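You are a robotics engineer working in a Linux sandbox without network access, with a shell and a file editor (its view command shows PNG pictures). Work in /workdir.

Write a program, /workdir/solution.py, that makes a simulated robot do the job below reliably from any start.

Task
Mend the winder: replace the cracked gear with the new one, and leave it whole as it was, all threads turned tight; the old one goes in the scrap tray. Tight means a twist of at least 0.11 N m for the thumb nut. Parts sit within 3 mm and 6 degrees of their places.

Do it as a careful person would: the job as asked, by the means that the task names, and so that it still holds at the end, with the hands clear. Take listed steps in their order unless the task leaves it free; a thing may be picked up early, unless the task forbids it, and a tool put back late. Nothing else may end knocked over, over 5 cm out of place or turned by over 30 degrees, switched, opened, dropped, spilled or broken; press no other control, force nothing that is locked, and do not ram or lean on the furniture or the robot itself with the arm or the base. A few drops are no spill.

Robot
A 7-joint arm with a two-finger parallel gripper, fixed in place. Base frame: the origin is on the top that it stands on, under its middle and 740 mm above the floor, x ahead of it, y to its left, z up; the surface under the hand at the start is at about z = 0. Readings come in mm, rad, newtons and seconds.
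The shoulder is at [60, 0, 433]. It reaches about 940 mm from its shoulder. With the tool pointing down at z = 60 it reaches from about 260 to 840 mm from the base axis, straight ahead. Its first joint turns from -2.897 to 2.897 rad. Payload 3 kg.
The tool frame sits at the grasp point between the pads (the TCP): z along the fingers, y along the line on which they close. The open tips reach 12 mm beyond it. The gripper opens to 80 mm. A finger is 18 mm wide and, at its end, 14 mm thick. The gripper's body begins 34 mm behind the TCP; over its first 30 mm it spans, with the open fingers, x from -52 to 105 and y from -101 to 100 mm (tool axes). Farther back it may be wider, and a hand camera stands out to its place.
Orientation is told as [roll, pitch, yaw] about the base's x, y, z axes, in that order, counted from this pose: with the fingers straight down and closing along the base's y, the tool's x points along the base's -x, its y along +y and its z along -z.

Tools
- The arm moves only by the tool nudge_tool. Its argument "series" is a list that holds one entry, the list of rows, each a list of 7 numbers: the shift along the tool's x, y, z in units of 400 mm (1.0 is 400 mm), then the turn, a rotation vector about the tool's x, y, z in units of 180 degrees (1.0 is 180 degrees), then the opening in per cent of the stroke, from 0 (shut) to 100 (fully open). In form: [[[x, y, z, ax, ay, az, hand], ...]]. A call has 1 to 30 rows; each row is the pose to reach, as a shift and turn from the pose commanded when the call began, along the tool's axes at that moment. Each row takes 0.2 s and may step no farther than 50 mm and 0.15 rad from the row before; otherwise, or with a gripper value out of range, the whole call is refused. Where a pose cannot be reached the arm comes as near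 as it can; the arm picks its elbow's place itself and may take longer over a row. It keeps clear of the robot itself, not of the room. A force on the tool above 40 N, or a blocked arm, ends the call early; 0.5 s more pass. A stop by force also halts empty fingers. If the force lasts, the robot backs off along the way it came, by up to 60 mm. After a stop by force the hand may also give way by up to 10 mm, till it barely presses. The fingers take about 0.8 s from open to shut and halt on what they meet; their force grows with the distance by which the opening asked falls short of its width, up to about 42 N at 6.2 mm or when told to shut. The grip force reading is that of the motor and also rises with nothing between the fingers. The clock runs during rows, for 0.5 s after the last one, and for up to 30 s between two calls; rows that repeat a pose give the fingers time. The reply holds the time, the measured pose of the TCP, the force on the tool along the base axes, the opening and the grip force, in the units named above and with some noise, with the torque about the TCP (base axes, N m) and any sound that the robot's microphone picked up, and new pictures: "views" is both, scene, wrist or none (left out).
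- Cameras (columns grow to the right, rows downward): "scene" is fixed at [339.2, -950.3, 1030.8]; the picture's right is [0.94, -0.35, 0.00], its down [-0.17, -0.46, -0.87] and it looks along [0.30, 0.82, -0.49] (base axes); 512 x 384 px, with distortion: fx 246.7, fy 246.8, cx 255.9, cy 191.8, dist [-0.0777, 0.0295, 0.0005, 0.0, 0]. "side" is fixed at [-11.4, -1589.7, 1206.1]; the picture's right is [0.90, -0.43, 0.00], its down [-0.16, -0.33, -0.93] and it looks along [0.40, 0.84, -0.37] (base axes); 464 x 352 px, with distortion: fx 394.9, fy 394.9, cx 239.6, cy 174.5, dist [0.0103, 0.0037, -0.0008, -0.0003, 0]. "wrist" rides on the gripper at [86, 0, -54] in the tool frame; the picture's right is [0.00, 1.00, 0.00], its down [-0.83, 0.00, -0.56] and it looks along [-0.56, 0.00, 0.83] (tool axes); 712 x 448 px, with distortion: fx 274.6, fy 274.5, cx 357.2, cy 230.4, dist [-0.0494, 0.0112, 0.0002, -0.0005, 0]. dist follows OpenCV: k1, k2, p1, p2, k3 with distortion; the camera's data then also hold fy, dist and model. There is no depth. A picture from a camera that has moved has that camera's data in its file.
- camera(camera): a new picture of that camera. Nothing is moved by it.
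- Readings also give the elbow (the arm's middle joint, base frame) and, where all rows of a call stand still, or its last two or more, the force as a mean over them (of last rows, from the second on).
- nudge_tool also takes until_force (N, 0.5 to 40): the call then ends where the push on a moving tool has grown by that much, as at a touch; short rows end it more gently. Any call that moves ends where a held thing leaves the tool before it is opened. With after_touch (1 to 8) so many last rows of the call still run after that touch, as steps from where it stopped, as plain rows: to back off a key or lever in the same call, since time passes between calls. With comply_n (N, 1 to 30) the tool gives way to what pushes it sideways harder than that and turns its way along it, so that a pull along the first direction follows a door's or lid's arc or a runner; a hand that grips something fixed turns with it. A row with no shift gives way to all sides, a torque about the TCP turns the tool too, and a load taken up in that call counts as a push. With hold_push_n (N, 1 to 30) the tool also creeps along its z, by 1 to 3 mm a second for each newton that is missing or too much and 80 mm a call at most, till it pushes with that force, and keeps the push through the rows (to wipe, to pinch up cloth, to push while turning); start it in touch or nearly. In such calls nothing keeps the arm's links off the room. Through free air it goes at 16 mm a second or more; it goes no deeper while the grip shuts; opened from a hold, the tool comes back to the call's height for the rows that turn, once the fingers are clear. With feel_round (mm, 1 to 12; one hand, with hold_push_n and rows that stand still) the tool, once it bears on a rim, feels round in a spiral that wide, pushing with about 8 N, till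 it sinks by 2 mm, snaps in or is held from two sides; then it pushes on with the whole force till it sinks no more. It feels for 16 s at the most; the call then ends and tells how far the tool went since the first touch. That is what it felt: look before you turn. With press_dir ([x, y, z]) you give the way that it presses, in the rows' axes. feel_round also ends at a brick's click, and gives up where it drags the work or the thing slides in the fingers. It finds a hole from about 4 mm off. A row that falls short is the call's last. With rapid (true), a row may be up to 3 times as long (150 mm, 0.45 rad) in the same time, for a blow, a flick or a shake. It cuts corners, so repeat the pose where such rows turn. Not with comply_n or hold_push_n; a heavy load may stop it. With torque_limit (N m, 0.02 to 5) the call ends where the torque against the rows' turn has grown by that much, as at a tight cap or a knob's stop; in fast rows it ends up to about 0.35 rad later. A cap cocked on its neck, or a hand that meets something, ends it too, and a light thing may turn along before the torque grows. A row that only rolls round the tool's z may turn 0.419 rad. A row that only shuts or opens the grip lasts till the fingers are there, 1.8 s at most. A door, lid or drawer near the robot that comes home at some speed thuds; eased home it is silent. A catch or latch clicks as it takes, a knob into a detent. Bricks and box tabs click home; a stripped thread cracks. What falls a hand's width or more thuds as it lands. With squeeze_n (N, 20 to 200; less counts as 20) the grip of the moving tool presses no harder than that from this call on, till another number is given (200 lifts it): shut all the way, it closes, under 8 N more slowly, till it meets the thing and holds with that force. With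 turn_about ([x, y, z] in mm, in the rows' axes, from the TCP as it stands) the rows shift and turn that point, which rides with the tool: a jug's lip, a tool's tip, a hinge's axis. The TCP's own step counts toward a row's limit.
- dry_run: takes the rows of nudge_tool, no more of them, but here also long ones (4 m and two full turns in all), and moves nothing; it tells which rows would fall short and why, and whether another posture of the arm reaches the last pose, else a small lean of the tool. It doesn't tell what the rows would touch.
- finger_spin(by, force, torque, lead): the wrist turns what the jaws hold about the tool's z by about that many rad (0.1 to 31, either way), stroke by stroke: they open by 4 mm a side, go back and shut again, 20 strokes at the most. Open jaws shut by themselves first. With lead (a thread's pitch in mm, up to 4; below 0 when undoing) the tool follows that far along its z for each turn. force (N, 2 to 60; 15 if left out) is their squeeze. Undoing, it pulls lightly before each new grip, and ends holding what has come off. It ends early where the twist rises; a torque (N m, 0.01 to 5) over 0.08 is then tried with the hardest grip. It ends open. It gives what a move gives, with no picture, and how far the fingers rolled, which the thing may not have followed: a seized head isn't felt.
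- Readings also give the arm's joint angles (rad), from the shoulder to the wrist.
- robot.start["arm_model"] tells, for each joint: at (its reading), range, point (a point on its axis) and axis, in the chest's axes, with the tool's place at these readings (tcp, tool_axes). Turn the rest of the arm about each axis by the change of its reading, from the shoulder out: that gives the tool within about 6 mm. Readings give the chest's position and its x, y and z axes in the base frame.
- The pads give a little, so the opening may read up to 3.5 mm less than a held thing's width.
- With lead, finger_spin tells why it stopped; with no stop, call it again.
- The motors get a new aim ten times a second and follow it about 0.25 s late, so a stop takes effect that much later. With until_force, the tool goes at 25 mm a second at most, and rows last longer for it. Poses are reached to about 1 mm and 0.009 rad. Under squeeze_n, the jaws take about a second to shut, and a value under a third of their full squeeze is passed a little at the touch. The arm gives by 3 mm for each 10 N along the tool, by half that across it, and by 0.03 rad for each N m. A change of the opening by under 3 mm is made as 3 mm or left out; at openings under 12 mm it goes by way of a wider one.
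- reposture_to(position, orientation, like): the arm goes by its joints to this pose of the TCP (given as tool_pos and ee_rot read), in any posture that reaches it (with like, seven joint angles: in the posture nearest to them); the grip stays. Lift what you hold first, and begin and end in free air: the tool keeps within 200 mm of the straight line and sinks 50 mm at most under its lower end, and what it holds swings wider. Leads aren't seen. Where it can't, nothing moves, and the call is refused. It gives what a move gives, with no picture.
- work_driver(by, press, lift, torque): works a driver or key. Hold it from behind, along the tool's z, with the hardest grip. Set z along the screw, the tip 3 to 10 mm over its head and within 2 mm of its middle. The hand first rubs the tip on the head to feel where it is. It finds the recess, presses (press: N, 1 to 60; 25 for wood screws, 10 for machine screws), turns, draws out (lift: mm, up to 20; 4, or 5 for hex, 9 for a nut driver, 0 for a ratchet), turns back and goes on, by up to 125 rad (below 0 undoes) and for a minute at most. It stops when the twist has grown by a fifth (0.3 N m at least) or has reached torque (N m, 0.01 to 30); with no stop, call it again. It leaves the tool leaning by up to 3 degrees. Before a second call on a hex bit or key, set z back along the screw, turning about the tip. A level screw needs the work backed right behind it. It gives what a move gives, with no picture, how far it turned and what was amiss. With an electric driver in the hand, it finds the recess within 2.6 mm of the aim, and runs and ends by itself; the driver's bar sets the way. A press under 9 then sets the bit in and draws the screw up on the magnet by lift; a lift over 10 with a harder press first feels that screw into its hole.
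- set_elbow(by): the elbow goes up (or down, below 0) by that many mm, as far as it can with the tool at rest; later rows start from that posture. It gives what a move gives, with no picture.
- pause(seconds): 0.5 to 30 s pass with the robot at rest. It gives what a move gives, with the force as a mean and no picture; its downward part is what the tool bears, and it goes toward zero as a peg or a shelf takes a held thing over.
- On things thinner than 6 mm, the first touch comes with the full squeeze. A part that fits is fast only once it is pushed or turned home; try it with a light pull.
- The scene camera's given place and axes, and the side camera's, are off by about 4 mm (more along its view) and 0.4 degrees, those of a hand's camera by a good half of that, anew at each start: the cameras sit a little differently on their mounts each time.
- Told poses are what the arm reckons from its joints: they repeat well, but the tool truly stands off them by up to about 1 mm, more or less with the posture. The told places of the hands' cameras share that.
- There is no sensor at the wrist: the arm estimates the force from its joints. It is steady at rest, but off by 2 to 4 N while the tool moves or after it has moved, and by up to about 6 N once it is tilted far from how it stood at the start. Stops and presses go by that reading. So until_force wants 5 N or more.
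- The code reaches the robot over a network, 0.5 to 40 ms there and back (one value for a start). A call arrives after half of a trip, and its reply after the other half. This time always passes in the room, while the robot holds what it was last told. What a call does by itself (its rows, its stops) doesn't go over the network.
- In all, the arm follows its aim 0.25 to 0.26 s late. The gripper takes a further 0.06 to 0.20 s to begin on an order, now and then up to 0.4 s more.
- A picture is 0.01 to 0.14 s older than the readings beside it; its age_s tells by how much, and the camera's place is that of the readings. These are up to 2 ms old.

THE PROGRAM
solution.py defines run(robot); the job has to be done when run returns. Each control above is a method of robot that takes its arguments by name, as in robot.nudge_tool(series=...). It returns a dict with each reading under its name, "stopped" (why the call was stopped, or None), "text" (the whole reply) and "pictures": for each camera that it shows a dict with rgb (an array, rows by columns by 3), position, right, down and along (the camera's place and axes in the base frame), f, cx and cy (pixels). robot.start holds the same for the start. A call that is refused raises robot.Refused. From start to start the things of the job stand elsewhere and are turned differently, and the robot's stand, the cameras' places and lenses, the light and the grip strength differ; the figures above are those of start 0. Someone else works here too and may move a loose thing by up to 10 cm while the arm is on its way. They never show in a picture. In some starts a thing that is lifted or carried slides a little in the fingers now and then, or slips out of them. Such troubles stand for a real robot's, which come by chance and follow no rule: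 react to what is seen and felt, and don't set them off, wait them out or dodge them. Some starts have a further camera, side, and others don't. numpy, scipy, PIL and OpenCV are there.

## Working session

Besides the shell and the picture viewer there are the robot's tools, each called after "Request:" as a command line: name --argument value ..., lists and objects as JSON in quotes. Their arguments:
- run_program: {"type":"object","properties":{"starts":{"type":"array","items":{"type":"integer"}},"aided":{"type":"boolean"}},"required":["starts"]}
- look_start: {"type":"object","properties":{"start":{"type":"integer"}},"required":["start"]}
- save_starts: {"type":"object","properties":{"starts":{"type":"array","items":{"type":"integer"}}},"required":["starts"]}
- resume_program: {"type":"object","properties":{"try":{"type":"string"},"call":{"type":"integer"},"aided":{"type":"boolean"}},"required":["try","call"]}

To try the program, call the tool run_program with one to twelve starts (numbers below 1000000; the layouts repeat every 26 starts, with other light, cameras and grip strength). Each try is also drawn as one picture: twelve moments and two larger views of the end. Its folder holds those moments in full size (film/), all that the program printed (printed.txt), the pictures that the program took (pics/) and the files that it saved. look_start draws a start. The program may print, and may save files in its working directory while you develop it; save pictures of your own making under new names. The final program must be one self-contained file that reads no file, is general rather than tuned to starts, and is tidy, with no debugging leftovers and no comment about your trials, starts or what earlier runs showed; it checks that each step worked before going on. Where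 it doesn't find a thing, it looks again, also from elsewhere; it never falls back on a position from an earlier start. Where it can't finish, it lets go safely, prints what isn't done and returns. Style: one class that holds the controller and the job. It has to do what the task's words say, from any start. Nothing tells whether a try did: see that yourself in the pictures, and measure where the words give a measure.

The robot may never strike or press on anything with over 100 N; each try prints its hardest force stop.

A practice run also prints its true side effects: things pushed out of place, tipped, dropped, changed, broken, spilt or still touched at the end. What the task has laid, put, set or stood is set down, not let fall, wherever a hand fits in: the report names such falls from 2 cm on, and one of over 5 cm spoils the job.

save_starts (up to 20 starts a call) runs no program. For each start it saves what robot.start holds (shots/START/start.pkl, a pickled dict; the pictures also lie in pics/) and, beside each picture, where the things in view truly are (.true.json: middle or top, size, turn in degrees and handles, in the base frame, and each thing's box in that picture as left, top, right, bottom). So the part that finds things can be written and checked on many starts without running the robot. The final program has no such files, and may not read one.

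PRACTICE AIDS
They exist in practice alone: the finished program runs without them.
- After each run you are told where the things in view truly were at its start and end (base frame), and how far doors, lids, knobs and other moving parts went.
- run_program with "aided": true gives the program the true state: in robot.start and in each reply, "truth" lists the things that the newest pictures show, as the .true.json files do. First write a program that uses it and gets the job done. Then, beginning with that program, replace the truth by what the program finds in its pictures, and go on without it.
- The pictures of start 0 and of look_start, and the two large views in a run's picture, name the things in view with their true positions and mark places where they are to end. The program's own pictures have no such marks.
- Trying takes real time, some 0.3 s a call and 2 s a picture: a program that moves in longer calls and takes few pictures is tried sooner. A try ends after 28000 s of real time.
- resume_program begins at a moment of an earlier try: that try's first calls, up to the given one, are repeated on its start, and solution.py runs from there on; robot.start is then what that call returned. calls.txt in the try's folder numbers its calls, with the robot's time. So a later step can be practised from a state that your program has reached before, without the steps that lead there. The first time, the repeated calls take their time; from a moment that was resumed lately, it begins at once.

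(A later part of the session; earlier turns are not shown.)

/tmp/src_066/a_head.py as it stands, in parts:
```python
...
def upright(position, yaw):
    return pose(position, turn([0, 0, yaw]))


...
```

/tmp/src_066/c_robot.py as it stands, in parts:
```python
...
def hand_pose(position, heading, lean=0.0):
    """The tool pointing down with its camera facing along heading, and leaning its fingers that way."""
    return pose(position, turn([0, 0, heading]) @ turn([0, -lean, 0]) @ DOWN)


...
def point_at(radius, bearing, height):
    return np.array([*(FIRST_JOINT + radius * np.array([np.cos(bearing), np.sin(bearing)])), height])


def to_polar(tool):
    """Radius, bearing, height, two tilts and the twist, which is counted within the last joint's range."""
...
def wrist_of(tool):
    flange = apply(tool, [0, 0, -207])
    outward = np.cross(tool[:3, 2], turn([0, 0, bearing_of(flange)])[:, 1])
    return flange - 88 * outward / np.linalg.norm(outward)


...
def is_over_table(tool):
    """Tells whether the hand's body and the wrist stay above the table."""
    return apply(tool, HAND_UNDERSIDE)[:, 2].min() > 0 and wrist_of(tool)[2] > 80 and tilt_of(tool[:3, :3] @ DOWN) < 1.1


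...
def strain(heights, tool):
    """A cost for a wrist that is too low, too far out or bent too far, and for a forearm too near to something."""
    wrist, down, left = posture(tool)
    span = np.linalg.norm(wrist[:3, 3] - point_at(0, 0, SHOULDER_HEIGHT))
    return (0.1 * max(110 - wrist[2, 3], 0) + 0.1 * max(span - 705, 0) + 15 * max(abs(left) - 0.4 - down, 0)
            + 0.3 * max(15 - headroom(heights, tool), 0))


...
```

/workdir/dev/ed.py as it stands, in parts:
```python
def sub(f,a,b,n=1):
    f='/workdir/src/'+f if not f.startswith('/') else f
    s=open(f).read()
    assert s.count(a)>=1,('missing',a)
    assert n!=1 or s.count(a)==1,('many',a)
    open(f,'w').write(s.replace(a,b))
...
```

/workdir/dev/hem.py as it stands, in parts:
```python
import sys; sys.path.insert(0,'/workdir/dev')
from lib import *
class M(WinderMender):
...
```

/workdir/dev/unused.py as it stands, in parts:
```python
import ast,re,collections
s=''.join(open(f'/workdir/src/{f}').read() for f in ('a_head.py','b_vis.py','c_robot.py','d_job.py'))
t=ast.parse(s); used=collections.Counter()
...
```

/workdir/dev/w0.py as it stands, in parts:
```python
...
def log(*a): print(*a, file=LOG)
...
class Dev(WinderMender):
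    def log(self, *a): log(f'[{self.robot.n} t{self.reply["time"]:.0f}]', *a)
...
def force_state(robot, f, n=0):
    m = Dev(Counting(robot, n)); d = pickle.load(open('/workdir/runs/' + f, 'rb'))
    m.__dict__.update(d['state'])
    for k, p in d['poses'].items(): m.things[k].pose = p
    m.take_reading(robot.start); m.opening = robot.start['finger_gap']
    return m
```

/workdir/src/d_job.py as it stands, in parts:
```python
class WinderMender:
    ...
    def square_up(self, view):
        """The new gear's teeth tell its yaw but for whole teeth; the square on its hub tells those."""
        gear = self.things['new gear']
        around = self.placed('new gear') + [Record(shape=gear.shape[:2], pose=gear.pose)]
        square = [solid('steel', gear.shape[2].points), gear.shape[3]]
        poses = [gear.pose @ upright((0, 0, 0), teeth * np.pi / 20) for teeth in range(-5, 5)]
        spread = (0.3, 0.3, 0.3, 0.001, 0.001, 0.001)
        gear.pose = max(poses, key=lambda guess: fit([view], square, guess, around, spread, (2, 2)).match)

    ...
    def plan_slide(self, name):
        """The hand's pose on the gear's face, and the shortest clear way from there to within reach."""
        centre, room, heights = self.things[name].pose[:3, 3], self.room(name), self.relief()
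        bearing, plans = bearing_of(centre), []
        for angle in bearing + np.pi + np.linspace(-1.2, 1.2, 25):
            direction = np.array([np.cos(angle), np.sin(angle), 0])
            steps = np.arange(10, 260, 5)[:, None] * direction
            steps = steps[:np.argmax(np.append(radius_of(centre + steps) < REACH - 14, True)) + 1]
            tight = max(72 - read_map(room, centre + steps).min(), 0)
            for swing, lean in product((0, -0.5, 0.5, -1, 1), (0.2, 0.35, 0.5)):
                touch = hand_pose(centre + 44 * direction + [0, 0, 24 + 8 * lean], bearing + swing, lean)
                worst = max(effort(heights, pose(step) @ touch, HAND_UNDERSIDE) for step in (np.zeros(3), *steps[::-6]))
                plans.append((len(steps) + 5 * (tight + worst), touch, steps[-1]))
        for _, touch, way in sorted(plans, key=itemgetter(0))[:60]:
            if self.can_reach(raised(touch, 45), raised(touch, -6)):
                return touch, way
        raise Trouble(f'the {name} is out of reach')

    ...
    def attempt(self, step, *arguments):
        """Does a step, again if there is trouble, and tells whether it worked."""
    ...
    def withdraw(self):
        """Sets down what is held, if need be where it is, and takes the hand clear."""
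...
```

```bash
cd /workdir && cat > /tmp/e.py <<'EOF'
import sys; sys.path.insert(0,'/workdir/dev')
from ed import *
sub('c_robot.py','''    return (0.1 * max(110 - wrist[2, 3], 0) + 0.1 * max(span - 705, 0) + 15 * max(abs(left) - 0.4 - down, 0)
''','''    return (0.1 * max(110 - wrist[2, 3], 0) + 0.02 * max(span - 703, 0) ** 2 + 15 * max(abs(left) - 0.4 - down, 0)
''')
sub('d_job.py','''            for swing, lean in product((0, -0.5, 0.5, -1, 1), (0.2, 0.35, 0.5)):
                touch = hand_pose(centre + 44 * direction + [0, 0, 24 + 8 * lean], bearing + swing, lean)
''','''            for swing, (lean, out) in product((0, -0.5, 0.5, -1, 1), ((0.2, 44), (0.35, 44), (0.5, 44), (0.6, 52))):
                touch = hand_pose(centre + out * direction + [0, 0, 24 + 8 * lean], bearing + swing, lean)
''')
EOF
python /tmp/e.py; awk 'length>120' src/*.py; cat > dev/t.py <<'EOF'
import sys; sys.path.insert(0,'/workdir/dev')
from hem import *
m=M('069_start486/state5.pkl'); m.held=None; m.reply=dict(finger_gap=41)
span=lambda t: np.linalg.norm(wrist_of(t)-point_at(0,0,433))
def cr(*ts):
    m.n+=1; return all(is_over_table(t) and span(t)<720 for t in ts)
m.can_reach=cr
for R in (790,820,850,870,886,895,900):
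    m.n=0; m.things['new gear'].pose=upright(point_at(R,-0.306,0),0)
    try: t,w=m.plan_slide('new gear'); print(R,m.n,to_polar(t),w,round(span(t)))
    except Trouble as e: print(R,e)
EOF
python dev/t.py; sed -n 226,232p runs/069_start486/calls.txt >/dev/null; grep -n "^24[01] " runs/069_start486/calls.txt
cat > dev/x1.py <<'EOF'
def run(robot):
    m = force_state(robot, '069_start486/state5.pkl', 241)
    m.things['new gear'].pose = upright([905.1, -267.1, 0], 0.012)
    steps = m.steps()[6:7]
    while steps and m.attempt(*steps[0][1:]): steps.pop(0)
    m.withdraw()
    print('LEFT', [s[0] for s in steps]); m.log('LEFT', [s[0] for s in steps])
EOF
bash dev/mk.sh x1
```

```text
790 1 [767.12  -0.35  25.6   -0.16  -0.12  -0.95] [-65.34 -54.37   0.  ] 691
820 1 [786.86  -0.34  25.6   -0.09  -0.18  -0.46] [-92.34 -38.39   0.  ] 699
850 1 [811.66  -0.33  26.8    0.01  -0.35   0.03] [-117.75  -23.13    0.  ] 701
870 1 [829.65  -0.33  28.     0.01  -0.5    0.02] [-134.4   -12.67    0.  ] 705
886 3 [838.35  -0.33  28.8    0.01  -0.6    0.02] [-154.32  -14.55    0.  ] 708
895 1 [847.35  -0.33  28.8    0.01  -0.6    0.02] [-164.27  -15.49    0.  ] 716
900 the new gear is out of reach
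240:240 386.5 s nudge_tool
241:241 387.3 s nudge_tool
```

Request:
resume_program --try "069_start486" --call 241

```text
start 486: the program ran to its end; ended at 462 s after 43 calls; force stops 0; side effects: none; picture: runs/071_start486/film.png
truly, at the start (base frame, mm): new gear middle [852.0, -232.0, 22.0], turned 106.0 degrees; bobbin middle [534.0, -160.0, 77.0], turned 0.0 degrees; crank middle [637.0, -160.0, 78.0], turned 0.0 degrees; thumb nut middle [615.0, -160.0, 76.0], turned 0.0 degrees; cracked gear middle [615.0, -160.0, 43.0], turned 0.0 degrees; scrap tray top [140.0, -240.0, 4.0], turned 0.0 degrees; leaflet middle [386.0, 154.0, 133.0], turned -1.0 degrees
truly, at the end (base frame, mm): new gear middle [615.0, -160.0, 43.0], turned 93.0 degrees; bobbin middle [540.0, -28.0, 56.0], turned 0.0 degrees; crank middle [524.0, -284.0, 23.0], turned -45.0 degrees; thumb nut middle [691.0, -28.0, 9.0], turned 23.0 degrees; cracked gear middle [138.0, -242.0, 26.0], turned -67.0 degrees; scrap tray top [140.0, -240.0, 4.0], turned 0.0 degrees; leaflet middle [386.0, 154.0, 133.0], turned -1.0 degrees
LEFT []
```

```bash
cd /workdir; ls; cat dev/mk.sh; python dev/unused.py; awk 'length>120' src/*.py; wc -l src/*.py
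```

```text
__pycache__
dev
pics
runs
shots
solution.py
src
start0
#!/bin/bash
cd /workdir; cat src/[a-d]_*.py > solution.py
[ "$1" = clean ] || cat dev/w0.py dev/${1:-run0}.py >> solution.py
python -m py_compile solution.py
unused local sweep score
unused local sweep score
unused def run
unused def __init__
1749 lines
  223 src/a_head.py
  351 src/b_vis.py
  226 src/c_robot.py
  948 src/d_job.py
 1748 total
```

```bash
cd /workdir; bash dev/mk.sh clean; sed -n 1,580p solution.py
```

```text
"""Mends the winder: takes it apart, scraps the cracked gear and builds it up again on the new one.

Lengths are in mm and angles in rad; a pose is a 4 x 4 matrix in the robot's base frame. Things are
found by their colours, then measured by fitting their outlines to the wrist camera's pictures.
"""
from contextlib import suppress
from itertools import product
from operator import itemgetter
from types import SimpleNamespace as Record

import cv2
import numpy as np
from scipy.spatial import ConvexHull
from scipy.spatial.transform import Rotation

COLOURS = {
    'table': (118, 140, 172), 'plate': (115, 80, 62), 'brass': (160, 120, 35),
    'steel': (160, 158, 162), 'yellow': (182, 148, 70), 'white': (220, 220, 218),
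    'red': (162, 62, 57), 'wood': (170, 128, 86), 'green': (48, 88, 66),
    'hole': (35, 24, 14), 'bore': (62, 58, 50), 'tray': (106, 110, 115), 'finger': (50, 50, 52)}
STUFF = {name: number for number, name in enumerate(COLOURS)}


# Poses

def turn(vector):
    return cv2.Rodrigues(np.array(vector, float))[0]


def pose(position=(0, 0, 0), axes=np.eye(3)):
    matrix = np.eye(4)
    matrix[:3, :3], matrix[:3, 3] = axes, position
    return matrix


def upright(position, yaw):
    return pose(position, turn([0, 0, yaw]))


def raised(matrix, height):
    return pose([0, 0, height]) @ matrix


def apply(matrix, points):
    return np.asarray(points, float) @ matrix[:3, :3].T + matrix[:3, 3]


def yaw_of(matrix):
    return np.arctan2(matrix[1, 0], matrix[0, 0])


def tilt_of(matrix):
    return np.arccos(np.clip(matrix[2, 2], -1, 1))


def wrap(angle, period=2 * np.pi):
    return (angle + period / 2) % period - period / 2


def apart(first, second):
    """The distance and the angle between two poses."""
    return (np.linalg.norm(first[:3, 3] - second[:3, 3]),
            Rotation.from_matrix(first[:3, :3].T @ second[:3, :3]).magnitude())


# Shapes: a shape is a list of convex bodies, each of one stuff

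def solid(stuff, points):
    """A convex body with its face planes and its edges."""
    points = np.asarray(points, float)
    hull = ConvexHull(points)
    planes = hull.equations
    face, corner = np.nonzero(hull.neighbors > np.arange(len(planes))[:, None])
    other = hull.neighbors[face, corner]
    sharp = (planes[face, :3] * planes[other, :3]).sum(1) < 0.99999
    face, corner, other = face[sharp], corner[sharp], other[sharp]
    ends = np.stack([hull.simplices[face, (corner + k) % 3] for k in (1, 2)], 1)
    middle = (points.min(0) + points.max(0)) / 2
    return Record(stuff=stuff, points=points, ends=ends, middle=middle,
                  sides=np.stack([planes[face], planes[other]], 1),
                  planes=np.unique(planes.round(6), axis=0),
                  radius=np.linalg.norm(points - middle, axis=1).max())


def lathe(stuff, profile, at=(0, 0), sides=32):
    """A round body from (radius, height) pairs."""
    angles = np.arange(sides) * 2 * np.pi / sides
    return solid(stuff, [(at[0] + r * np.cos(a), at[1] + r * np.sin(a), z) for r, z in profile for a in angles])


def block(stuff, xs, ys, profile):
    """A square-cornered body from (inset, height) pairs."""
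    return solid(stuff, [(x + i * inset, y + j * inset, z) for inset, z in profile
                         for x, i in zip(xs, (1, -1)) for y, j in zip(ys, (1, -1))])


def moved(shape, matrix):
    return [solid(body.stuff, apply(matrix, body.points)) for body in shape]


def ring_of(body, count, phase=0.0):
    return [moved([body], upright((0, 0, 0), 2 * np.pi * (k + phase) / count))[0] for k in range(count)]


def plate_shape():
    """The winder's foot, with the gear's axle at the origin and the bobbin's behind it."""
    return ([block('plate', (-205, 114.8), (-52, 52), [(2.7, 0), (0, 2.7), (0, 14.1), (1.3, 17.2), (4.4, 18.5)]),
             lathe('steel', [(4, 21), (4, 66)], sides=16),
             lathe('steel', [(3, 66), (3, 74.2), (2.3, 74.9)], sides=16),
             lathe('steel', [(4, 21), (4, 68), (2.5, 70)], (-81, 0), 16)]
            + [lathe('brass', [(12, 18.5), (12, 21)], (x, 0), 24) for x in (0, -81)]
            + [lathe('steel', [(5.5, 18.5), (5.5, 19), (3.3, 19.1)], (x, y), 16)
               for x in (-191.7, 101.4) for y in (-38, 38)])


def gear_shape(stuff, bore):
    tooth = [(r, side * half, z) for r, full, tapered in ((55, 3.6, 2.0), (62.7, 1.0, 0.55)) for side in (-1, 1)
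             for half, z in ((tapered, 0), (full, 3.1), (full, 8.8), (tapered, 11.9))]
    return [lathe(stuff, [(57, 0), (57, 11.9)], sides=80), lathe(stuff, [(14.5, 11.9), (14.5, 35.5)]),
            block(stuff, (-7.8, 7.8), (-7.8, 7.8), [(0, 35.5), (0, 42), (0.8, 44)]),
            block(bore, (-4.33, 4.33), (-4.33, 4.33), [(0, 44), (0, 44.05)])] + ring_of(solid(stuff, tooth), 40)


def blank_shape(stuff):
    """A gear without its teeth, which are easily taken for one another."""
    return [lathe(stuff, [(59.5, 0), (59.5, 11.9)], sides=48)]


def bobbin_shape():
    return [lathe('red', [(21, 0), (21, 16.5)], sides=14), lathe('red', [(46, 16.5), (46, 20.7)], sides=64),
            lathe('wood', [(20.2, 20.7), (15.25, 108.9), (13.6, 112)])]


def crank_shape():
    return (ring_of(block('green', (8.35, 14.9), (-14.9, 14.9), [(0, 0), (0, 9.4)]), 4)
            + [block('green', (14.9, 55), (-7.8, 7.8), [(0, 0.4), (0, 9)]),
               lathe('wood', [(5.6, 9), (8.9, 15.2), (8.9, 42.1), (7.7, 44.7)], (45.3, 0), 24)])


def nut_shape():
    """Eight lobes, with a flat between two of them facing each axis."""
    cos, sin = np.cos(np.pi / 8), np.sin(np.pi / 8)
    lobe = [point for inset, z in ((0, 4.5), (0, 15.9), (1.9, 18)) for side in (-1, 1) for point in (
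        (13.65 - inset, side * 0.95, z), ((12.65 - inset) * cos, side * (12.65 - inset) * sin, z))]
    return (ring_of(solid('brass', lobe + [(0, 0, 4.5), (0, 0, 18)]), 8, 0.5)
            + [lathe('brass', [(9.3, 0), (9.3, 4.5)], sides=16), lathe('hole', [(3, -0.05), (3, 18.05)], sides=16)])


def tray_shape():
    end = np.array([(74, 70, 0), (79, 70, 0), (80, 74, 22), (83.5, 74, 22)])
    wall, corner = solid('tray', [*end, *end * [1, -1, 1]]), solid('tray', [*end, *end[:, [1, 0, 2]], (81, 81, 22)])
    return ring_of(wall, 4) + ring_of(corner, 4) + [block('tray', (-76, 76), (-76, 76), [(0, 0), (0, 4)]),
                                                    block('white', (-45, 45), (16, 44), [(0, 4), (0, 4.1)])]


def on_leaflet(x, z):
    return x, 0.56 * z - 96, z


def leaflet_shape():
    """A board that leans back over its foot, in strips so that the map can follow its slope."""
    levels = np.linspace(0, 265, 13)
    strips = [[np.add(on_leaflet(x, z), [0, back, 0]) for x in (-210, 210) for z in strip for back in (0, 3)]
              for strip in zip(levels, levels[1:])]
    return [solid('white', strip) for strip in strips] + [block('white', (-160, 160), (-90, 96), [(0, 0), (0, 2)])]


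def leaflet_marks():
    """The blank margin of the leaflet's face, and the table in front of it."""
    along = np.linspace(-200, 200, 15)
    margin = [(x, z) for x in along for z in (12, 255)] + [(x, z) for x in (-200, 200) for z in (12, 36, 60, 120, 180)]
    table = [(x, -110, 0) for x in along] + [(x, y, 0) for x in (-228, 228) for y in (-110, -96, -80)]
    return {STUFF['white']: np.array([on_leaflet(*spot) for spot in margin]), STUFF['table']: np.array(table)}


def finger_shape(gap):
    """The fingers in the tool frame, a little oversize: they hide what lies behind them."""
    links = ([(0, 13, 10.5), (16, 13, 10.5), (0, -13, 10.5), (19, -13, 10.5)],
             [(2, -13, 11), (19, -13, 11), (2, -45, 14), (34, -45, 14)])
    return [solid('finger', [(end * half, side * (gap / 2 + y), z) for y, z, half in link for end in (-1, 1)])
            for side in (-1, 1) for link in links]


def corners_of(thing):
    return apply(thing.pose, np.concatenate([body.points for body in thing.shape]))


def lowest_of(shape, place):
    return corners_of(Record(shape=shape, pose=place))[:, 2].min()


# Maps of the table

CELL = 4.0
MAP_POINTS = np.mgrid[-1100:1100:CELL, -1100:1100:CELL, 0:1].transpose(1, 2, 3, 0)[:, :, 0]


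def cells_of(points):
    return np.clip(np.round((points[..., :2] - MAP_POINTS[0, 0, :2]) / CELL).astype(int), 0, len(MAP_POINTS) - 1)


def read_map(chart, points):
    cells = cells_of(points)
    return chart[cells[..., 0], cells[..., 1]]


def distance_to(mask):
    return cv2.distanceTransform((~mask).astype(np.uint8), cv2.DIST_L2, 5) * CELL


def widened(chart, radius):
    size = 2 * int(radius / CELL) + 1
    return cv2.dilate(chart, cv2.getStructuringElement(cv2.MORPH_ELLIPSE, (size, size)))


def height_map(things):
    heights = np.zeros(MAP_POINTS.shape[:2], np.float32)
    bodies = [apply(thing.pose, body.points) for thing in things for body in thing.shape]
    for points in sorted(bodies, key=lambda body: body[:, 2].max()):
        cv2.fillConvexPoly(heights, cv2.convexHull(cells_of(points)[:, ::-1].astype(np.int32)), points[:, 2].max())
    return heights


# Pictures

def tint(rgb):
    """Colour in a form that shade and exposure change little."""
    logs = np.log(np.asarray(rgb, np.float32) + 10)
    return logs - 0.7 * logs.mean(-1, keepdims=True)


TINTS = tint(list(COLOURS.values()))


def table_colour(rgb, usual=None):
    """The colour of the table top in a picture: that of its bluest bright parts, or of those that are as usual."""
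    pixels = cv2.blur(rgb, (3, 3))[::4, ::4].reshape(-1, 3)
    red, green, blue = np.log(pixels + 10.0).T
    blueness = np.where((np.abs(green - (red + blue) / 2) < 0.08) & (green > 4.2) & (blue - red < 0.7), blue - red, -1)
    if usual is None:
        return np.median(pixels[blueness > np.percentile(blueness, 98) - 0.15], 0)
    table = np.abs(blueness - np.log((usual[2] + 10) / (usual[0] + 10)) - 0.04) < 0.17
    return np.median(pixels[table], 0) if table.mean() > 0.03 else usual


def make_view(picture, mount, light, hand):
    """A picture with its camera, and with exposure and colour cast set by the table top.

    mount: the camera's offset from its told pose; light: the table's usual colour; hand: what hides part of the view.
    """
    u, _, vt = np.linalg.svd(np.column_stack([picture[k] for k in ('right', 'down', 'along')]))
    told = pose(picture['position'], u @ vt)
    rgb = picture['rgb'] * (COLOURS['table'] / table_colour(picture['rgb'], light))
    burnt = np.clip((picture['rgb'].min(2, keepdims=True) - 215.0) / 30, 0, 1)
    rgb += burnt * (np.maximum(rgb.max(2, keepdims=True), COLOURS['white']) - rgb)
    rgb = cv2.GaussianBlur(rgb.astype(np.float32), (0, 0), 0.6)
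    return Record(told=told, camera=told @ mount, rgb=rgb, tint=tint(rgb), hand=hand,
                  focal=np.array([picture['f'], picture.get('fy', picture['f'])]),
                  centre=np.array([picture['cx'], picture['cy']]),
                  dist=np.array(picture.get('dist', np.zeros(5)), float))


def distort(view, flat):
    k1, k2, p1, p2, k3 = view.dist
    x, y = flat[..., 0], flat[..., 1]
    r2 = x * x + y * y
    gain = 1 + r2 * (k1 + r2 * (k2 + r2 * k3))
    return np.stack([x * gain + 2 * p1 * x * y + p2 * (r2 + 2 * x * x),
                     y * gain + 2 * p2 * x * y + p1 * (r2 + 2 * y * y)], -1)


def project(view, points):
    """Pixels of base-frame points; those far outside the lens's field land outside the picture."""
    local = (points - view.camera[:3, 3]) @ view.camera[:3, :3]
    flat = local[..., :2] / np.maximum(local[..., 2:], 1e-3)
    flat = np.where((np.abs(flat[..., :1]) < 1.7) & (np.abs(flat[..., 1:]) < 1.7), flat, 1.7)
    return distort(view, flat) * view.focal + view.centre


def rays(view, pixels):
    seen = (pixels - view.centre) / view.focal
    flat = seen.copy()
    for _ in range(6):
        flat += seen - distort(view, flat)
    ways = np.column_stack([flat, np.ones(len(flat))]) @ view.camera[:3, :3].T
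    return ways / np.linalg.norm(ways, axis=1, keepdims=True)


def in_picture(view, pixels, margin=0):
    return ((pixels >= margin) & (pixels <= np.array(view.rgb.shape[1::-1]) - 1 - margin)).all(-1)


def sample(image, pixels, outside=None):
    pixels = pixels.astype(np.float32)
    border = cv2.BORDER_REPLICATE if outside is None else cv2.BORDER_CONSTANT
    return cv2.remap(image, pixels[..., 0], pixels[..., 1], cv2.INTER_LINEAR, None, border, outside or 0)


def trace(origin, ways, things):
    """What rays from one point meet first: its stuff, the index of its thing (or -1) and its distance."""
    stuff, owner = np.full(len(ways), STUFF['table']), np.full(len(ways), -1)
    depth = np.full(len(ways), np.inf)
    for index, thing in enumerate(things):
        eye = apply(np.linalg.inv(thing.pose), origin)
        local = ways @ thing.pose[:3, :3]
        for body in thing.shape:
            offset = body.middle - eye
            near = np.nonzero((local @ offset) ** 2 > offset @ offset - body.radius ** 2)[0]
            if not len(near):
                continue
            slope = local[near] @ body.planes[:, :3].T + 1e-12
            crossing = -(body.planes[:, :3] @ eye + body.planes[:, 3]) / slope
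            enter = np.where(slope < 0, crossing, 0).max(1)
            first = (enter > 0) & (enter < np.where(slope > 0, crossing, np.inf).min(1)) & (enter < depth[near])
            near = near[first]
            stuff[near], owner[near], depth[near] = STUFF[body.stuff], index, enter[first]
    return stuff, owner, depth


def cast(view, pixels, things):
    return trace(view.camera[:3, 3], rays(view, pixels), things + view.hand)


def hidden(view, things):
    """A mask of the picture's pixels that show these things or the hand."""
    height, width = view.rgb.shape[:2]
    pixels = np.mgrid[2:width:4, 2:height:4].T.astype(float)
    met = (cast(view, pixels.reshape(-1, 2), things)[1] >= 0).reshape(pixels.shape[:2]).astype(np.uint8)
    mask = cv2.resize(cv2.dilate(met, np.ones((3, 3))), (width, height), interpolation=cv2.INTER_NEAREST) > 0
    mask[int(view.centre[1] + 0.5 * view.focal[1]):] = True
    return mask


def mismatch(tints, stuff):
    """How far colours are from a stuff's, squared, in units of what light and gloss do to it."""
    miss = tints - TINTS[stuff]
    shade = miss.mean(-1)
    colourful = np.linalg.norm(TINTS[stuff] - TINTS[stuff].mean())
    return ((miss - shade[..., None]) ** 2).sum(-1) / (0.05 + 0.2 * colourful) ** 2 + (shade / 0.11) ** 2


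def likeness(view, stuff):
    """For each pixel, how well (0 to 1) it agrees with a stuff's colour rather than with a rival's."""
    rivals = [STUFF['tray'], STUFF['white']] if stuff == STUFF['table'] else [STUFF['table']]
    agreement = np.array([np.exp(-mismatch(view.tint, kind) / 2) for kind in [stuff] + rivals])
    return (agreement[0] / (agreement.sum(0) + 0.08)).astype(np.float32)


def from_above(thing, count, reach):
    """The spots that a square grid of upright rays meets, with their stuff and whether they are the thing's."""
    grid = np.mgrid[-count:count + 1, -count:count + 1].reshape(2, -1).T * reach / count
    ways = np.column_stack([grid, np.full(len(grid), -1e4)])
    ways /= np.linalg.norm(ways, axis=1, keepdims=True)
    stuff, owner, depth = trace(np.array([0, 0, 1e4]), ways, [thing])
    return ways * np.where(owner < 0, -1e4 / ways[:, 2], depth)[:, None] + [0, 0, 1e4], stuff, owner == 0


def top_view(shape):
    """Marks for a standing shape: spots spread over it as seen from above, and over the table round it, by stuff."""
    thing = Record(shape=shape, pose=np.eye(4))
    extent = np.linalg.norm(corners_of(thing)[:, :2], axis=1).max()
    points, stuff, own = from_above(thing, 40, extent * 40 / 24)
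    away = cv2.distanceTransform((~own).reshape(81, 81).astype(np.uint8), cv2.DIST_L2, 3).ravel() * extent / 24
    wanted = own | (np.abs(away - 6 - 0.09 * extent) < 2 + 0.02 * extent)
    marks = {}
    for kind in set(stuff):
        spots = points[wanted & (stuff == kind)]
        if len(spots) > 0.06 * own.sum() or kind == STUFF['table']:
            marks[kind] = spots[np.random.default_rng(0).permutation(len(spots))[:40]]
    return marks


def sweep(view, marks, middle, radius, yaws):
    """The standing poses near middle in which the picture has the colours that a thing's marks ask for."""
    extent = np.linalg.norm(np.concatenate(list(marks.values()))[:, :2], axis=1).max()
    cell = max(min(extent / 14, 6), radius / 110)
    pad, half = int(extent / cell) + 2, int(radius / cell)
    grid = np.mgrid[-half - pad:half + pad + 1, -half - pad:half + pad + 1].transpose(1, 2, 0) * cell + middle[:2]
    mask, layers, pixels = hidden(view, []), {}, {}
    for stuff, spots in marks.items():
        image = np.where(mask, np.float32(0.3), likeness(view, stuff))
        for level in set(np.round(spots[:, 2] / 6)):
            if level not in pixels:
                pixels[level] = project(view, np.dstack([grid, np.full(grid.shape[:2], 6 * level)]))
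            layers[stuff, level] = sample(image, pixels[level], 0.3)
    size = 2 * half + 1
    scores = np.ones((len(yaws), size, size), np.float32)
    for score, yaw in zip(scores, yaws):
        for stuff, spots in marks.items():
            cells = np.round(spots @ turn([0, 0, yaw]).T / [cell, cell, 6]).astype(int)
            score *= (sum(layers[stuff, level][pad + i:pad + i + size, pad + j:pad + j + size]
                          for i, j, level in cells) / len(cells)) ** (1 / len(marks))
    peaks = []
    for _ in range(3):
        k, i, j = np.unravel_index(scores.argmax(), scores.shape)
        peaks.append(Record(score=scores[k, i, j], pose=upright([*grid[pad + i, pad + j], 0], yaws[k])))
        scores[:, np.linalg.norm(grid - grid[pad + i, pad + j], axis=2)[pad:-pad, pad:-pad] < 0.75 * extent] = 0
    return [peak for peak in peaks if peak.score > 0.42]


def aspects(shape):
    """A shape as seen from many ways: for each, spots spread evenly over what shows, and the area per spot."""
    corners = corners_of(Record(shape=shape, pose=np.eye(4)))
    middle = (corners.min(0) + corners.max(0)) / 2
    extent = np.linalg.norm(corners - middle, axis=1).max()
    sides = []
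    for k in range(150):
        axes = turn([0, np.arccos(1 - (k + 0.5) / 75), 0]) @ turn([0, 0, 2.4 * k])
        points, stuff, own = from_above(Record(shape=shape, pose=pose(-axes @ middle, axes)), 17, extent)
        chosen = np.nonzero(own)[0][np.linspace(0, own.sum() - 1, 90).astype(int)]
        sides.append((axes[2], points[chosen] @ axes, stuff[chosen], own.mean()))
    ways, spots, stuff, areas = map(np.array, zip(*sides))
    return Record(middle=middle, extent=extent, ways=ways, spots=spots, stuff=stuff, areas=areas)


def evidence(view, others, table):
    """For each stuff and every second pixel, how much better it explains the colour than the known things do."""
    height, width = view.rgb.shape[:2]
    pixels, eye = np.mgrid[0:width:2, 0:height:2].T.astype(float), view.camera[:3, 3]
    ways = rays(view, pixels.reshape(-1, 2))
    known, _, depth = (part.reshape(pixels.shape[:2]) for part in trace(eye, ways, others))
    counted = read_map(table, eye + ways * eye[2] / np.maximum(-ways[:, 2:], 0.01)).reshape(known.shape)
    misfit = np.array([np.minimum(mismatch(view.tint[::2, ::2], stuff) / 7, 1) for stuff in STUFF.values()])
    gains = np.minimum(np.take_along_axis(misfit, known[None], 0), 0.7) - misfit
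    gains = np.where(counted, gains, np.minimum(gains, 0)) * ~hidden(view, [])[::2, ::2]
    return np.pad(gains, ((0, 0), (1, 1), (1, 1))), np.pad(depth, 1)


def rummage(views, shape, others, table, middle, radius):
    """Poses of any tilt near middle in which a shape explains most of what the known things leave unexplained."""
    looks, heights, random = aspects(shape), height_map(others), np.random.default_rng(0)
    clues = [evidence(view, others, table) for view in views]

    def score(centres, axes, strictness):
        total = 0
        for view, (gains, depth) in zip(views, clues):
            toward = ((view.camera[:3, 3] - centres)[:, None] @ axes)[:, 0]
            nearness = np.exp(50 * (toward @ looks.ways.T / np.linalg.norm(toward, axis=1, keepdims=True) - 1))
            side = nearness.argmax(1)
            points = looks.spots[side] @ axes.transpose(0, 2, 1) + centres[:, None]
            distance = np.linalg.norm(points - view.camera[:3, 3], axis=2)
            cells = np.clip(project(view, points) / 2 + 1.5, 0, np.array(depth.shape[::-1]) - 1).astype(int)
            gain = gains[looks.stuff[side], cells[..., 1], cells[..., 0]]
            gain *= distance < depth[cells[..., 1], cells[..., 0]] + 2
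            gain[points[..., 2] < read_map(heights, points) - 2] = -0.7
            gain[gain < 0] *= strictness
            total += gain.mean(1) * (nearness @ looks.areas) / nearness.sum(1)
        return total

    low, high = [*(middle[:2] - radius), 5], [*(middle[:2] + radius), 65 + looks.extent / 2]
    centres, axes = random.uniform(low, high, (20000, 3)), Rotation.random(20000, random).as_matrix()
    best = np.argsort(-score(centres, axes, 0.2))[:80]
    centres, axes = centres[best], axes[best]
    for scale in np.geomspace(1, 0.08, 40):
        steps = random.normal(0, scale, (80, 16, 6)) * random.integers(0, 2, (80, 16, 2)).repeat(3, 2)
        steps[:, 0] = 0
        centres = np.clip(centres[:, None] + steps[..., :3] * (4 + looks.extent / 6), low, high).reshape(-1, 3)
        axes = Rotation.from_rotvec(0.7 * steps[..., 3:].reshape(-1, 3)).as_matrix() @ axes.repeat(16, 0)
        scores = score(centres, axes, 1.2 - scale).reshape(80, 16)
        best = scores.argmax(1) + 16 * np.arange(80)
        centres, axes = centres[best], axes[best]
    found = []
    for k in np.argsort(-scores.max(1)):
        if all(np.linalg.norm(centres[k] - centres[j]) > 8 or axes[k, :, 2] @ axes[j, :, 2] < 0.96 for j in found):
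            found.append(k)
    return [pose(centres[k], axes[k]) @ pose(-looks.middle) for k in found[:10]]


def outline(view, things, index, spacing=3.0):
    """Points on the visible borders between one thing's stuffs and what lies beside them."""
    thing = things[index]
    eye = np.append(apply(np.linalg.inv(thing.pose), view.camera[:3, 3]), 1)
    ends, middles, stuff = [], [], []
    for body in thing.shape:
        front = body.sides @ eye > 0
        rim = body.ends[front[:, 0] != front[:, 1]]
        ends.append(body.points[rim])
        middles += [body.middle] * len(rim)
        stuff += [STUFF[body.stuff]] * len(rim)
    ends = np.concatenate(ends)
    spans = np.linalg.norm(ends[:, 1] - ends[:, 0], axis=1) * view.focal[0]
    spans /= np.linalg.norm(ends.mean(1) - eye[:3], axis=1) * spacing
    counts = np.ceil(spans).astype(int)
    edge = np.repeat(np.arange(len(ends)), counts)
    share = (np.arange(len(edge)) - (np.cumsum(counts) - counts)[edge] + 0.5) / counts[edge]
    way = ends[edge, 1] - ends[edge, 0]
    points = ends[edge, 0] + way * share[:, None]
    pixels = project(view, apply(thing.pose, points))
    tangent = (project(view, apply(thing.pose, points + 0.01 * way)) - pixels) * 100 / counts[edge, None]
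    length = np.linalg.norm(tangent, axis=1) + 1e-9
    normals = tangent[:, ::-1] * [1, -1] / length[:, None]
    inward = project(view, apply(thing.pose, 0.95 * points + 0.05 * np.array(middles)[edge])) - pixels
    normals *= -np.sign((inward * normals).sum(1))[:, None]
    keep = np.nonzero(in_picture(view, pixels, 4) & (length > 0.4))[0]
    beside = np.concatenate([pixels[keep] + k * normals[keep] for k in (-1.0, 1.5)])
    (inner, outer), (owner, neighbour), _ = (x.reshape(2, -1) for x in cast(view, beside, things))
    seen = (owner == index) & (inner == np.array(stuff)[edge][keep]) & (outer != inner) & (neighbour < len(things))
    keep = keep[seen]
    return Record(points=points[keep], normals=normals[keep], weights=np.minimum(length[keep] / spacing, 1),
                  inner=inner[seen], outer=outer[seen])


def find_edges(view, pixels, border, reach):
    """How far along each normal an edge lies, and how plain it is (0 to 1).

    The expected change of colour counts most; in glare or shade any other change has to do.
    """
    steps = np.arange(-reach - 3, reach + 3.1, 0.5)
    track = pixels[:, None] + steps[None, :, None] * border.normals[:, None]
    tints, colours = sample(view.tint, track), sample(view.rgb, track)
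    expected = TINTS[border.outer] - TINTS[border.inner]
    size = np.linalg.norm(expected, axis=1, keepdims=True)
    change = tints[:, 8:-4] - tints[:, 4:-8]
    along, strength = (change * (expected / size)[:, None]).sum(2), np.linalg.norm(change, axis=2)
    across = np.sqrt(np.maximum(strength ** 2 - along ** 2, 0))
    score = np.maximum((along - 0.5 * across) / size, 0.3 * strength / (strength + 0.08))
    best = np.argmax(score * (1 - 0.3 * (steps[6:-6] / reach) ** 2), 1)
    rows = np.arange(len(best))
    window = colours[rows[:, None], best[:, None] + np.arange(1, 12)]
    contrast = window[:, 8] - window[:, 2]
    slope = np.maximum((np.diff(window, axis=1) * contrast[:, None]).sum(2), 0) ** 2
    slope *= np.hanning(14)[2:-2] ** 0.5
    shift = slope @ np.arange(-2.25, 2.3, 0.5) / (slope.sum(1) + 1e-9)
    return steps[best + 6] + shift, np.clip((score[rows, best] - 0.09) / 0.12, 0, 1)


def fit(views, shape, guess, others, spread, reaches=(8, 4, 2, 2), mount=None):
    """Moves a shape (and the camera's mount, if given) till its outline lies on the pictures' edges.

    spread is the freedom round the guessed pose: three shifts and three turns, in base axes.
    Returns the pose, the length and the share of the outline that was found there, and the mount.
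    """
    thing = Record(shape=shape, pose=guess)
    spreads = np.concatenate([spread, [1e-6] * 6 if mount is None else [2.5] * 3 + [0.006] * 3])
    total = np.zeros(12)
    for reach in reaches:
        terms = []
        for view in views:
            border = outline(view, [thing] + others, 0)
            if len(border.points):
                pixels = project(view, apply(thing.pose, border.points))
                offset, plain = find_edges(view, pixels, border, reach)
                terms.append((view, border, pixels + offset[:, None] * border.normals, plain))
        for tolerance in np.array([1.0, 0.7, 0.5, 0.5]) * (reach + 1):
            normal, pull = np.diag(spreads ** -2.0), -total / spreads ** 2
            found, sought = 0, 8
            for view, border, edges, plain in terms:
                points = apply(thing.pose, border.points)
                pixels = project(view, points)
                slopes = np.column_stack([((project(view, points + 0.1 * axis) - pixels) * border.normals).sum(1) * 10
                                          for axis in np.eye(3)])
                miss = ((edges - pixels) * border.normals).sum(1)
                eye, axes = view.camera[:3, 3], view.camera[:3, :3]
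                rows = np.hstack([slopes, np.cross(points - thing.pose[:3, 3], slopes),
                                  -slopes @ axes, -np.cross(points - eye, slopes) @ axes])
                weights = border.weights * plain * np.maximum(1 - (miss / tolerance) ** 2, 0) ** 2
                normal += rows.T @ (rows * weights[:, None])
                pull += rows.T @ (miss * weights)
                found += (border.weights * plain)[np.abs(miss) < 1].sum()
                sought += border.weights.sum()
            step = np.linalg.solve(normal, pull)
            total += step
            thing.pose = pose(thing.pose[:3, 3] + step[:3], turn(step[3:6]) @ thing.pose[:3, :3])
            if mount is not None:
                mount = mount @ pose(step[6:9], turn(step[9:]))
                for view in views:
                    view.camera = view.told @ mount
    return Record(pose=thing.pose, found=found, match=found / sought, mount=mount)


def best_of(results):
    return max(results, key=lambda result: result.match, default=Record(match=0, pose=None))


# The robot

FIRST_JOINT = np.array([60.0, 0.0])
DOWN = np.diag([-1.0, 1.0, -1.0])
REACH = 762
SHOULDER_HEIGHT, UPPER_ARM, FOREARM, FOREARM_KINK = 433, 326.6, 392.8, 0.21
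```

```bash
cd /workdir; cat src/c_robot.py
```

```text
# The robot

FIRST_JOINT = np.array([60.0, 0.0])
DOWN = np.diag([-1.0, 1.0, -1.0])
REACH = 762
SHOULDER_HEIGHT, UPPER_ARM, FOREARM, FOREARM_KINK = 433, 326.6, 392.8, 0.21
HAND_UNDERSIDE = np.array(
    [(x, y, -34) for x in (-26, -9, 9, 26) for y in np.linspace(-101, 101, 13)]
    + [(x, y, -51) for x in (-55, 45, 65, 85, 104) for y in np.linspace(-45, 45, 6)]
    + [(55 * np.cos(a), 55 * np.sin(a), z) for a in np.arange(8) * np.pi / 4 for z in (-110, -200)])
FOREARM_UNDERSIDE = np.array(
    [(back, *side) for back in (-55, 0, 55, 110) for side in ((-55, 35), (-25, 70), (30, 70), (90, 68), (132, 40))]
    + [(back, *side) for back in (170, 230, 300) for side in ((-55, 35), (0, 70), (75, 40))])
STAND_SPAN = np.array([(-200, -125), (150, 215)])
STAND = Record(shape=[block('finger', *STAND_SPAN.T, [(0, 70), (0, 100)])], pose=np.eye(4))


def hand_pose(position, heading, lean=0.0):
    """The tool pointing down with its camera facing along heading, and leaning its fingers that way."""
    return pose(position, turn([0, 0, heading]) @ turn([0, -lean, 0]) @ DOWN)


def heading_of(tool):
    return yaw_of(tool[:3, :3] @ DOWN)


def backed(tool, distance):
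    return tool @ pose([0, 0, -distance])


def bearing_of(point):
    return np.arctan2(point[1] - FIRST_JOINT[1], point[0] - FIRST_JOINT[0])


def radius_of(point):
    return np.linalg.norm(point[..., :2] - FIRST_JOINT, axis=-1)


def point_at(radius, bearing, height):
    return np.array([*(FIRST_JOINT + radius * np.array([np.cos(bearing), np.sin(bearing)])), height])


def to_polar(tool):
    """Radius, bearing, height, two tilts and the twist, which is counted within the last joint's range."""
    bearing = bearing_of(tool[:3, 3])
    axes = turn([0, 0, -bearing]) @ tool[:3, :3] @ DOWN
    tilt = np.array([-axes[1, 2], axes[0, 2], 0]) / np.sinc(tilt_of(axes) / np.pi)
    twist = wrap(yaw_of(turn(-tilt) @ axes) - np.pi / 4) + np.pi / 4
    return np.array([radius_of(tool[:3, 3]), bearing, tool[2, 3], tilt[0], tilt[1], twist])


def from_polar(polar):
    axes = turn([0, 0, polar[1]]) @ turn([polar[3], polar[4], 0]) @ turn([0, 0, polar[5]]) @ DOWN
    return pose(point_at(*polar[:3]), axes)


def paced(path, step):
    """Points along a polar path that are a row apart."""
    poses = [from_polar(point) for point in path]
    progress = np.cumsum([0] + [max(distance / step, angle / 0.13) for distance, angle in map(apart, poses, poses[1:])])
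    marks = np.linspace(0, progress[-1], int(progress[-1]) + 2)[1:]
    return np.column_stack([np.interp(marks, progress, column) for column in path.T])


def off_stand(point):
    """The level step from the robot's stand to a point."""
    return np.append(point[:2] - np.clip(point[:2], *STAND_SPAN), 0)


def clearance(heights, tool, points):
    """The least height above the map of points that ride with the tool."""
    points = apply(tool, points)
    return (points[:, 2] - read_map(heights, points)).min()


def hand_points(gap):
    """The low points of the hand with its fingers and its camera's line of sight, in the tool's frame."""
    fingers = [(x, side * (gap / 2 + y), z) for y, z in ((0, 12), (14, 12), (0, -8), (18, -8))
               for x in (-9, 9) for side in (-1, 1)]
    return np.concatenate([HAND_UNDERSIDE, fingers, [(26, 0, -16), (44, 0, -28)]])


def wrist_of(tool):
    flange = apply(tool, [0, 0, -207])
    outward = np.cross(tool[:3, 2], turn([0, 0, bearing_of(flange)])[:, 1])
    return flange - 88 * outward / np.linalg.norm(outward)


def cramp(tool):
    """By how much the wrist would be nearer to the shoulder than the folded elbow allows."""
    return max(220 - np.linalg.norm(wrist_of(tool) - point_at(0, 0, SHOULDER_HEIGHT)), 0)


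def is_over_table(tool):
    """Tells whether the hand's body and the wrist stay above the table."""
    return apply(tool, HAND_UNDERSIDE)[:, 2].min() > 0 and wrist_of(tool)[2] > 80 and tilt_of(tool[:3, :3] @ DOWN) < 1.1


def posture(tool):
    """The wrist's frame (back along the forearm, left, down), and how far the tool is bent down and left from there."""
    wrist = wrist_of(tool)
    out, up = radius_of(wrist), wrist[2] - SHOULDER_HEIGHT
    span = np.hypot(out, up)
    corner = np.arccos(min((span ** 2 + FOREARM ** 2 - UPPER_ARM ** 2) / (2 * FOREARM * span), 1))
    slope = np.arctan2(out, up) + corner + FOREARM_KINK - np.pi / 2
    axes = turn([0, 0, bearing_of(wrist)]) @ turn([0, slope, 0]) @ DOWN
    back, left, down = tool[:3, 2] @ axes
    return pose(wrist, axes), np.arctan2(down, -back), left


def strain(heights, tool):
    """A cost for a wrist that is too low, too far out or bent too far, and for a forearm too near to something."""
    wrist, down, left = posture(tool)
    span = np.linalg.norm(wrist[:3, 3] - point_at(0, 0, SHOULDER_HEIGHT))
    return (0.1 * max(110 - wrist[2, 3], 0) + 0.02 * max(span - 703, 0) ** 2 + 15 * max(abs(left) - 0.4 - down, 0)
            + 0.3 * max(15 - headroom(heights, tool), 0))


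def headroom(heights, tool):
    """The forearm's least height above the map; it rolls as the tool leans aside."""
    wrist, down, left = posture(tool)
    roll = np.arctan2(-left, max(down, 0) + 0.2)
    return clearance(heights, wrist @ pose(axes=turn([roll, 0, 0])), FOREARM_UNDERSIDE)


def lack_of_height(heights, tool, points):
    """By how much the hand has to rise for its points and the forearm to pass safely over the map."""
    return max(22 - clearance(heights, tool, points), 15 - headroom(heights, tool))


def eased(tool):
    """A pose for looking, moved away from the robot till the arm has room."""
    return from_polar(to_polar(tool) + [1.3 * cramp(tool), 0, 0, 0, 0, 0])


def effort(heights, tool, points):
    """A cost for a pose of the hand: awkward for the arm, or with its points too near to something."""
    twist, tilt = to_polar(tool)[5], tilt_of(tool[:3, :3] @ DOWN)
    return (abs(twist - 0.2) + 8 * max(abs(twist - np.pi / 4) - 2.3, 0) + tilt + 2 * tilt ** 2 + strain(heights, tool)
            + 0.04 * cramp(raised(tool, 45)) + 0.7 * max(3 - clearance(heights, tool, points), 0))


# The job's things

def holds(point, rise, headings, leans, depths=(0,)):
    """Poses of the hand round a point of a part; the more it leans, the more the point rises."""
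    return np.array([backed(hand_pose(np.add(point, [0, 0, rise * abs(lean)]), heading, lean), depth)
                     for heading in headings for lean in leans for depth in depths])


def edgewise(point, leans, depths):
    """Poses of the hand that close along a part's axis."""
    return pose(point, turn([np.pi / 2, 0, 0])) @ holds((0, 0, 0), 0, (0, np.pi), leans, depths)


def part(shape, seat, entry, grasp, width, gape, symmetry, usual, slanted, steady):
    """A part of the winder.

    seat: its place on the plate; entry: how far above that it meets its axle; grasp, width, gape: where the fingers
    close, on what width and from what opening; symmetry: how many of its yaws are as good as one another; usual,
    slanted: its holds when it stands, and sets of holds for when it has fallen; steady: the tilt from which it
    rights itself.
    """
    return Record(shape=shape, seat=np.array(seat, float), entry=entry, grasp=np.array(grasp, float), width=width,
                  gape=gape, symmetry=symmetry, usual=usual, slanted=np.concatenate(slanted), steady=steady, pose=None)


def known_things():
    any_way, flats, leans = np.arange(-12, 12) * np.pi / 12, (np.arange(8) + 0.5) * np.pi / 4, (0, -0.3, -0.55)
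    hub, spindle, handle, lobes, slants = (0, 0, 26), (0, 0, 95), (45.3, 0, 35), (0, 0, 18), np.linspace(-3, 3, 41)
    ring, steep, level = (0, 0, 4.7), slants[np.abs(np.sin(slants)) < 0.6], slants[np.abs(np.cos(slants)) < 0.6]
    gear = (0, 0, 21), 54, hub, 29.5, 54, 4, holds(hub, 6, any_way, leans), [holds(hub, 6, any_way, slants[16:25])], 0.5
    things = {
        'cracked gear': part(gear_shape('yellow', 'hole'), *gear),
        'new gear': part(gear_shape('white', 'bore'), *gear),
        'bobbin': part(bobbin_shape(), (-81, 0, 21), 49, spindle, 32, 56, 1, holds(spindle, 0, any_way, [0]),
                       [holds(spindle, -6, any_way, slants, (0, 5)), holds((0, 0, 62), 0, any_way, level, [3])], 0.25),
        'crank': part(crank_shape(), (0, 0, 56.3), 18.5, handle, 17.5, 42, 1,
                      holds(handle, -6, any_way[5:20], (*leans, 0.3, 0.55)),
                      [holds(handle, -6, any_way, slants, (0, 5, 9)), holds(ring, 0, (0, np.pi), slants, (4, 9)),
                       edgewise(ring, steep, (4, 12)), edgewise((18, 0, 4.7), steep, (4, 9))], 0.27),
        'nut': part(nut_shape(), (0, 0, 67), 8, lobes, 25.4, 41, 8, holds(lobes, 0, flats, [0]),
                    [holds(lobes, -5.5, flats, slants, (0, 4, 8)), edgewise((0, 0, 9), slants, (5, 8))], 0.5),
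        'plate': Record(shape=plate_shape(), symmetry=1, pose=None),
        'guide': Record(shape=[lathe('steel', [(13, 18.5), (13, 92)], GUIDE, 8)], pose=None),
        'tray': Record(shape=tray_shape(), symmetry=1, pose=None),
        'leaflet': Record(shape=leaflet_shape(), pose=None)}
    whole = sum((moved(things[name].shape, at_rest(name, things[name].seat)) for name in FITTED), plate_shape())
    return dict(things, winder=Record(shape=whole, symmetry=1, pose=None))


def tipped(angle):
    """The crank, drooping over the edge of the gear's hub."""
    return pose([14.5, 0, 0], turn([0, angle, 0])) @ pose([-14.5, 0, 0])


def at_rest(name, seat):
    """A part's pose on the plate."""
    return pose(seat) @ tipped(0.07 if name == 'crank' else 0)


FITTED = ('cracked gear', 'bobbin', 'crank', 'nut')
SURVEY_HEIGHT = 380
TRAY_FLOOR = 4
GUIDE = (-162, 0)
PITCH = 1.0
GEAR_TEETH, PINION_TEETH = 40, 14
SWING = np.pi / 4
MOST_STROKES = 50
LIGHT_SQUEEZE, FIRM_SQUEEZE, FULL_SQUEEZE = 20, 28, 200
TIGHT = 0.22
ATTEMPTS = 8
RIPPLE = {'cracked gear': np.pi / 20, 'new gear': np.pi / 20, 'nut': np.pi / 4}
FOUND = 0.55
WIDE = (20, 13, 8, 5, 3, 2)
ROUGH = (30, 30, 0.1, 0.001, 0.001, 0.2)
RESTING = (6, 6, 0.7, 0.004, 0.004, 0.15)
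LEVEL = (3, 3, 3, 0.004, 0.004, 0.15)
LOOSE = (3, 3, 3, 0.08, 0.08, 0.15)
FALLEN = (5, 5, 5, 0.2, 0.2, 0.2)


class Trouble(Exception):
    """A step did not work; it may be tried again."""
```

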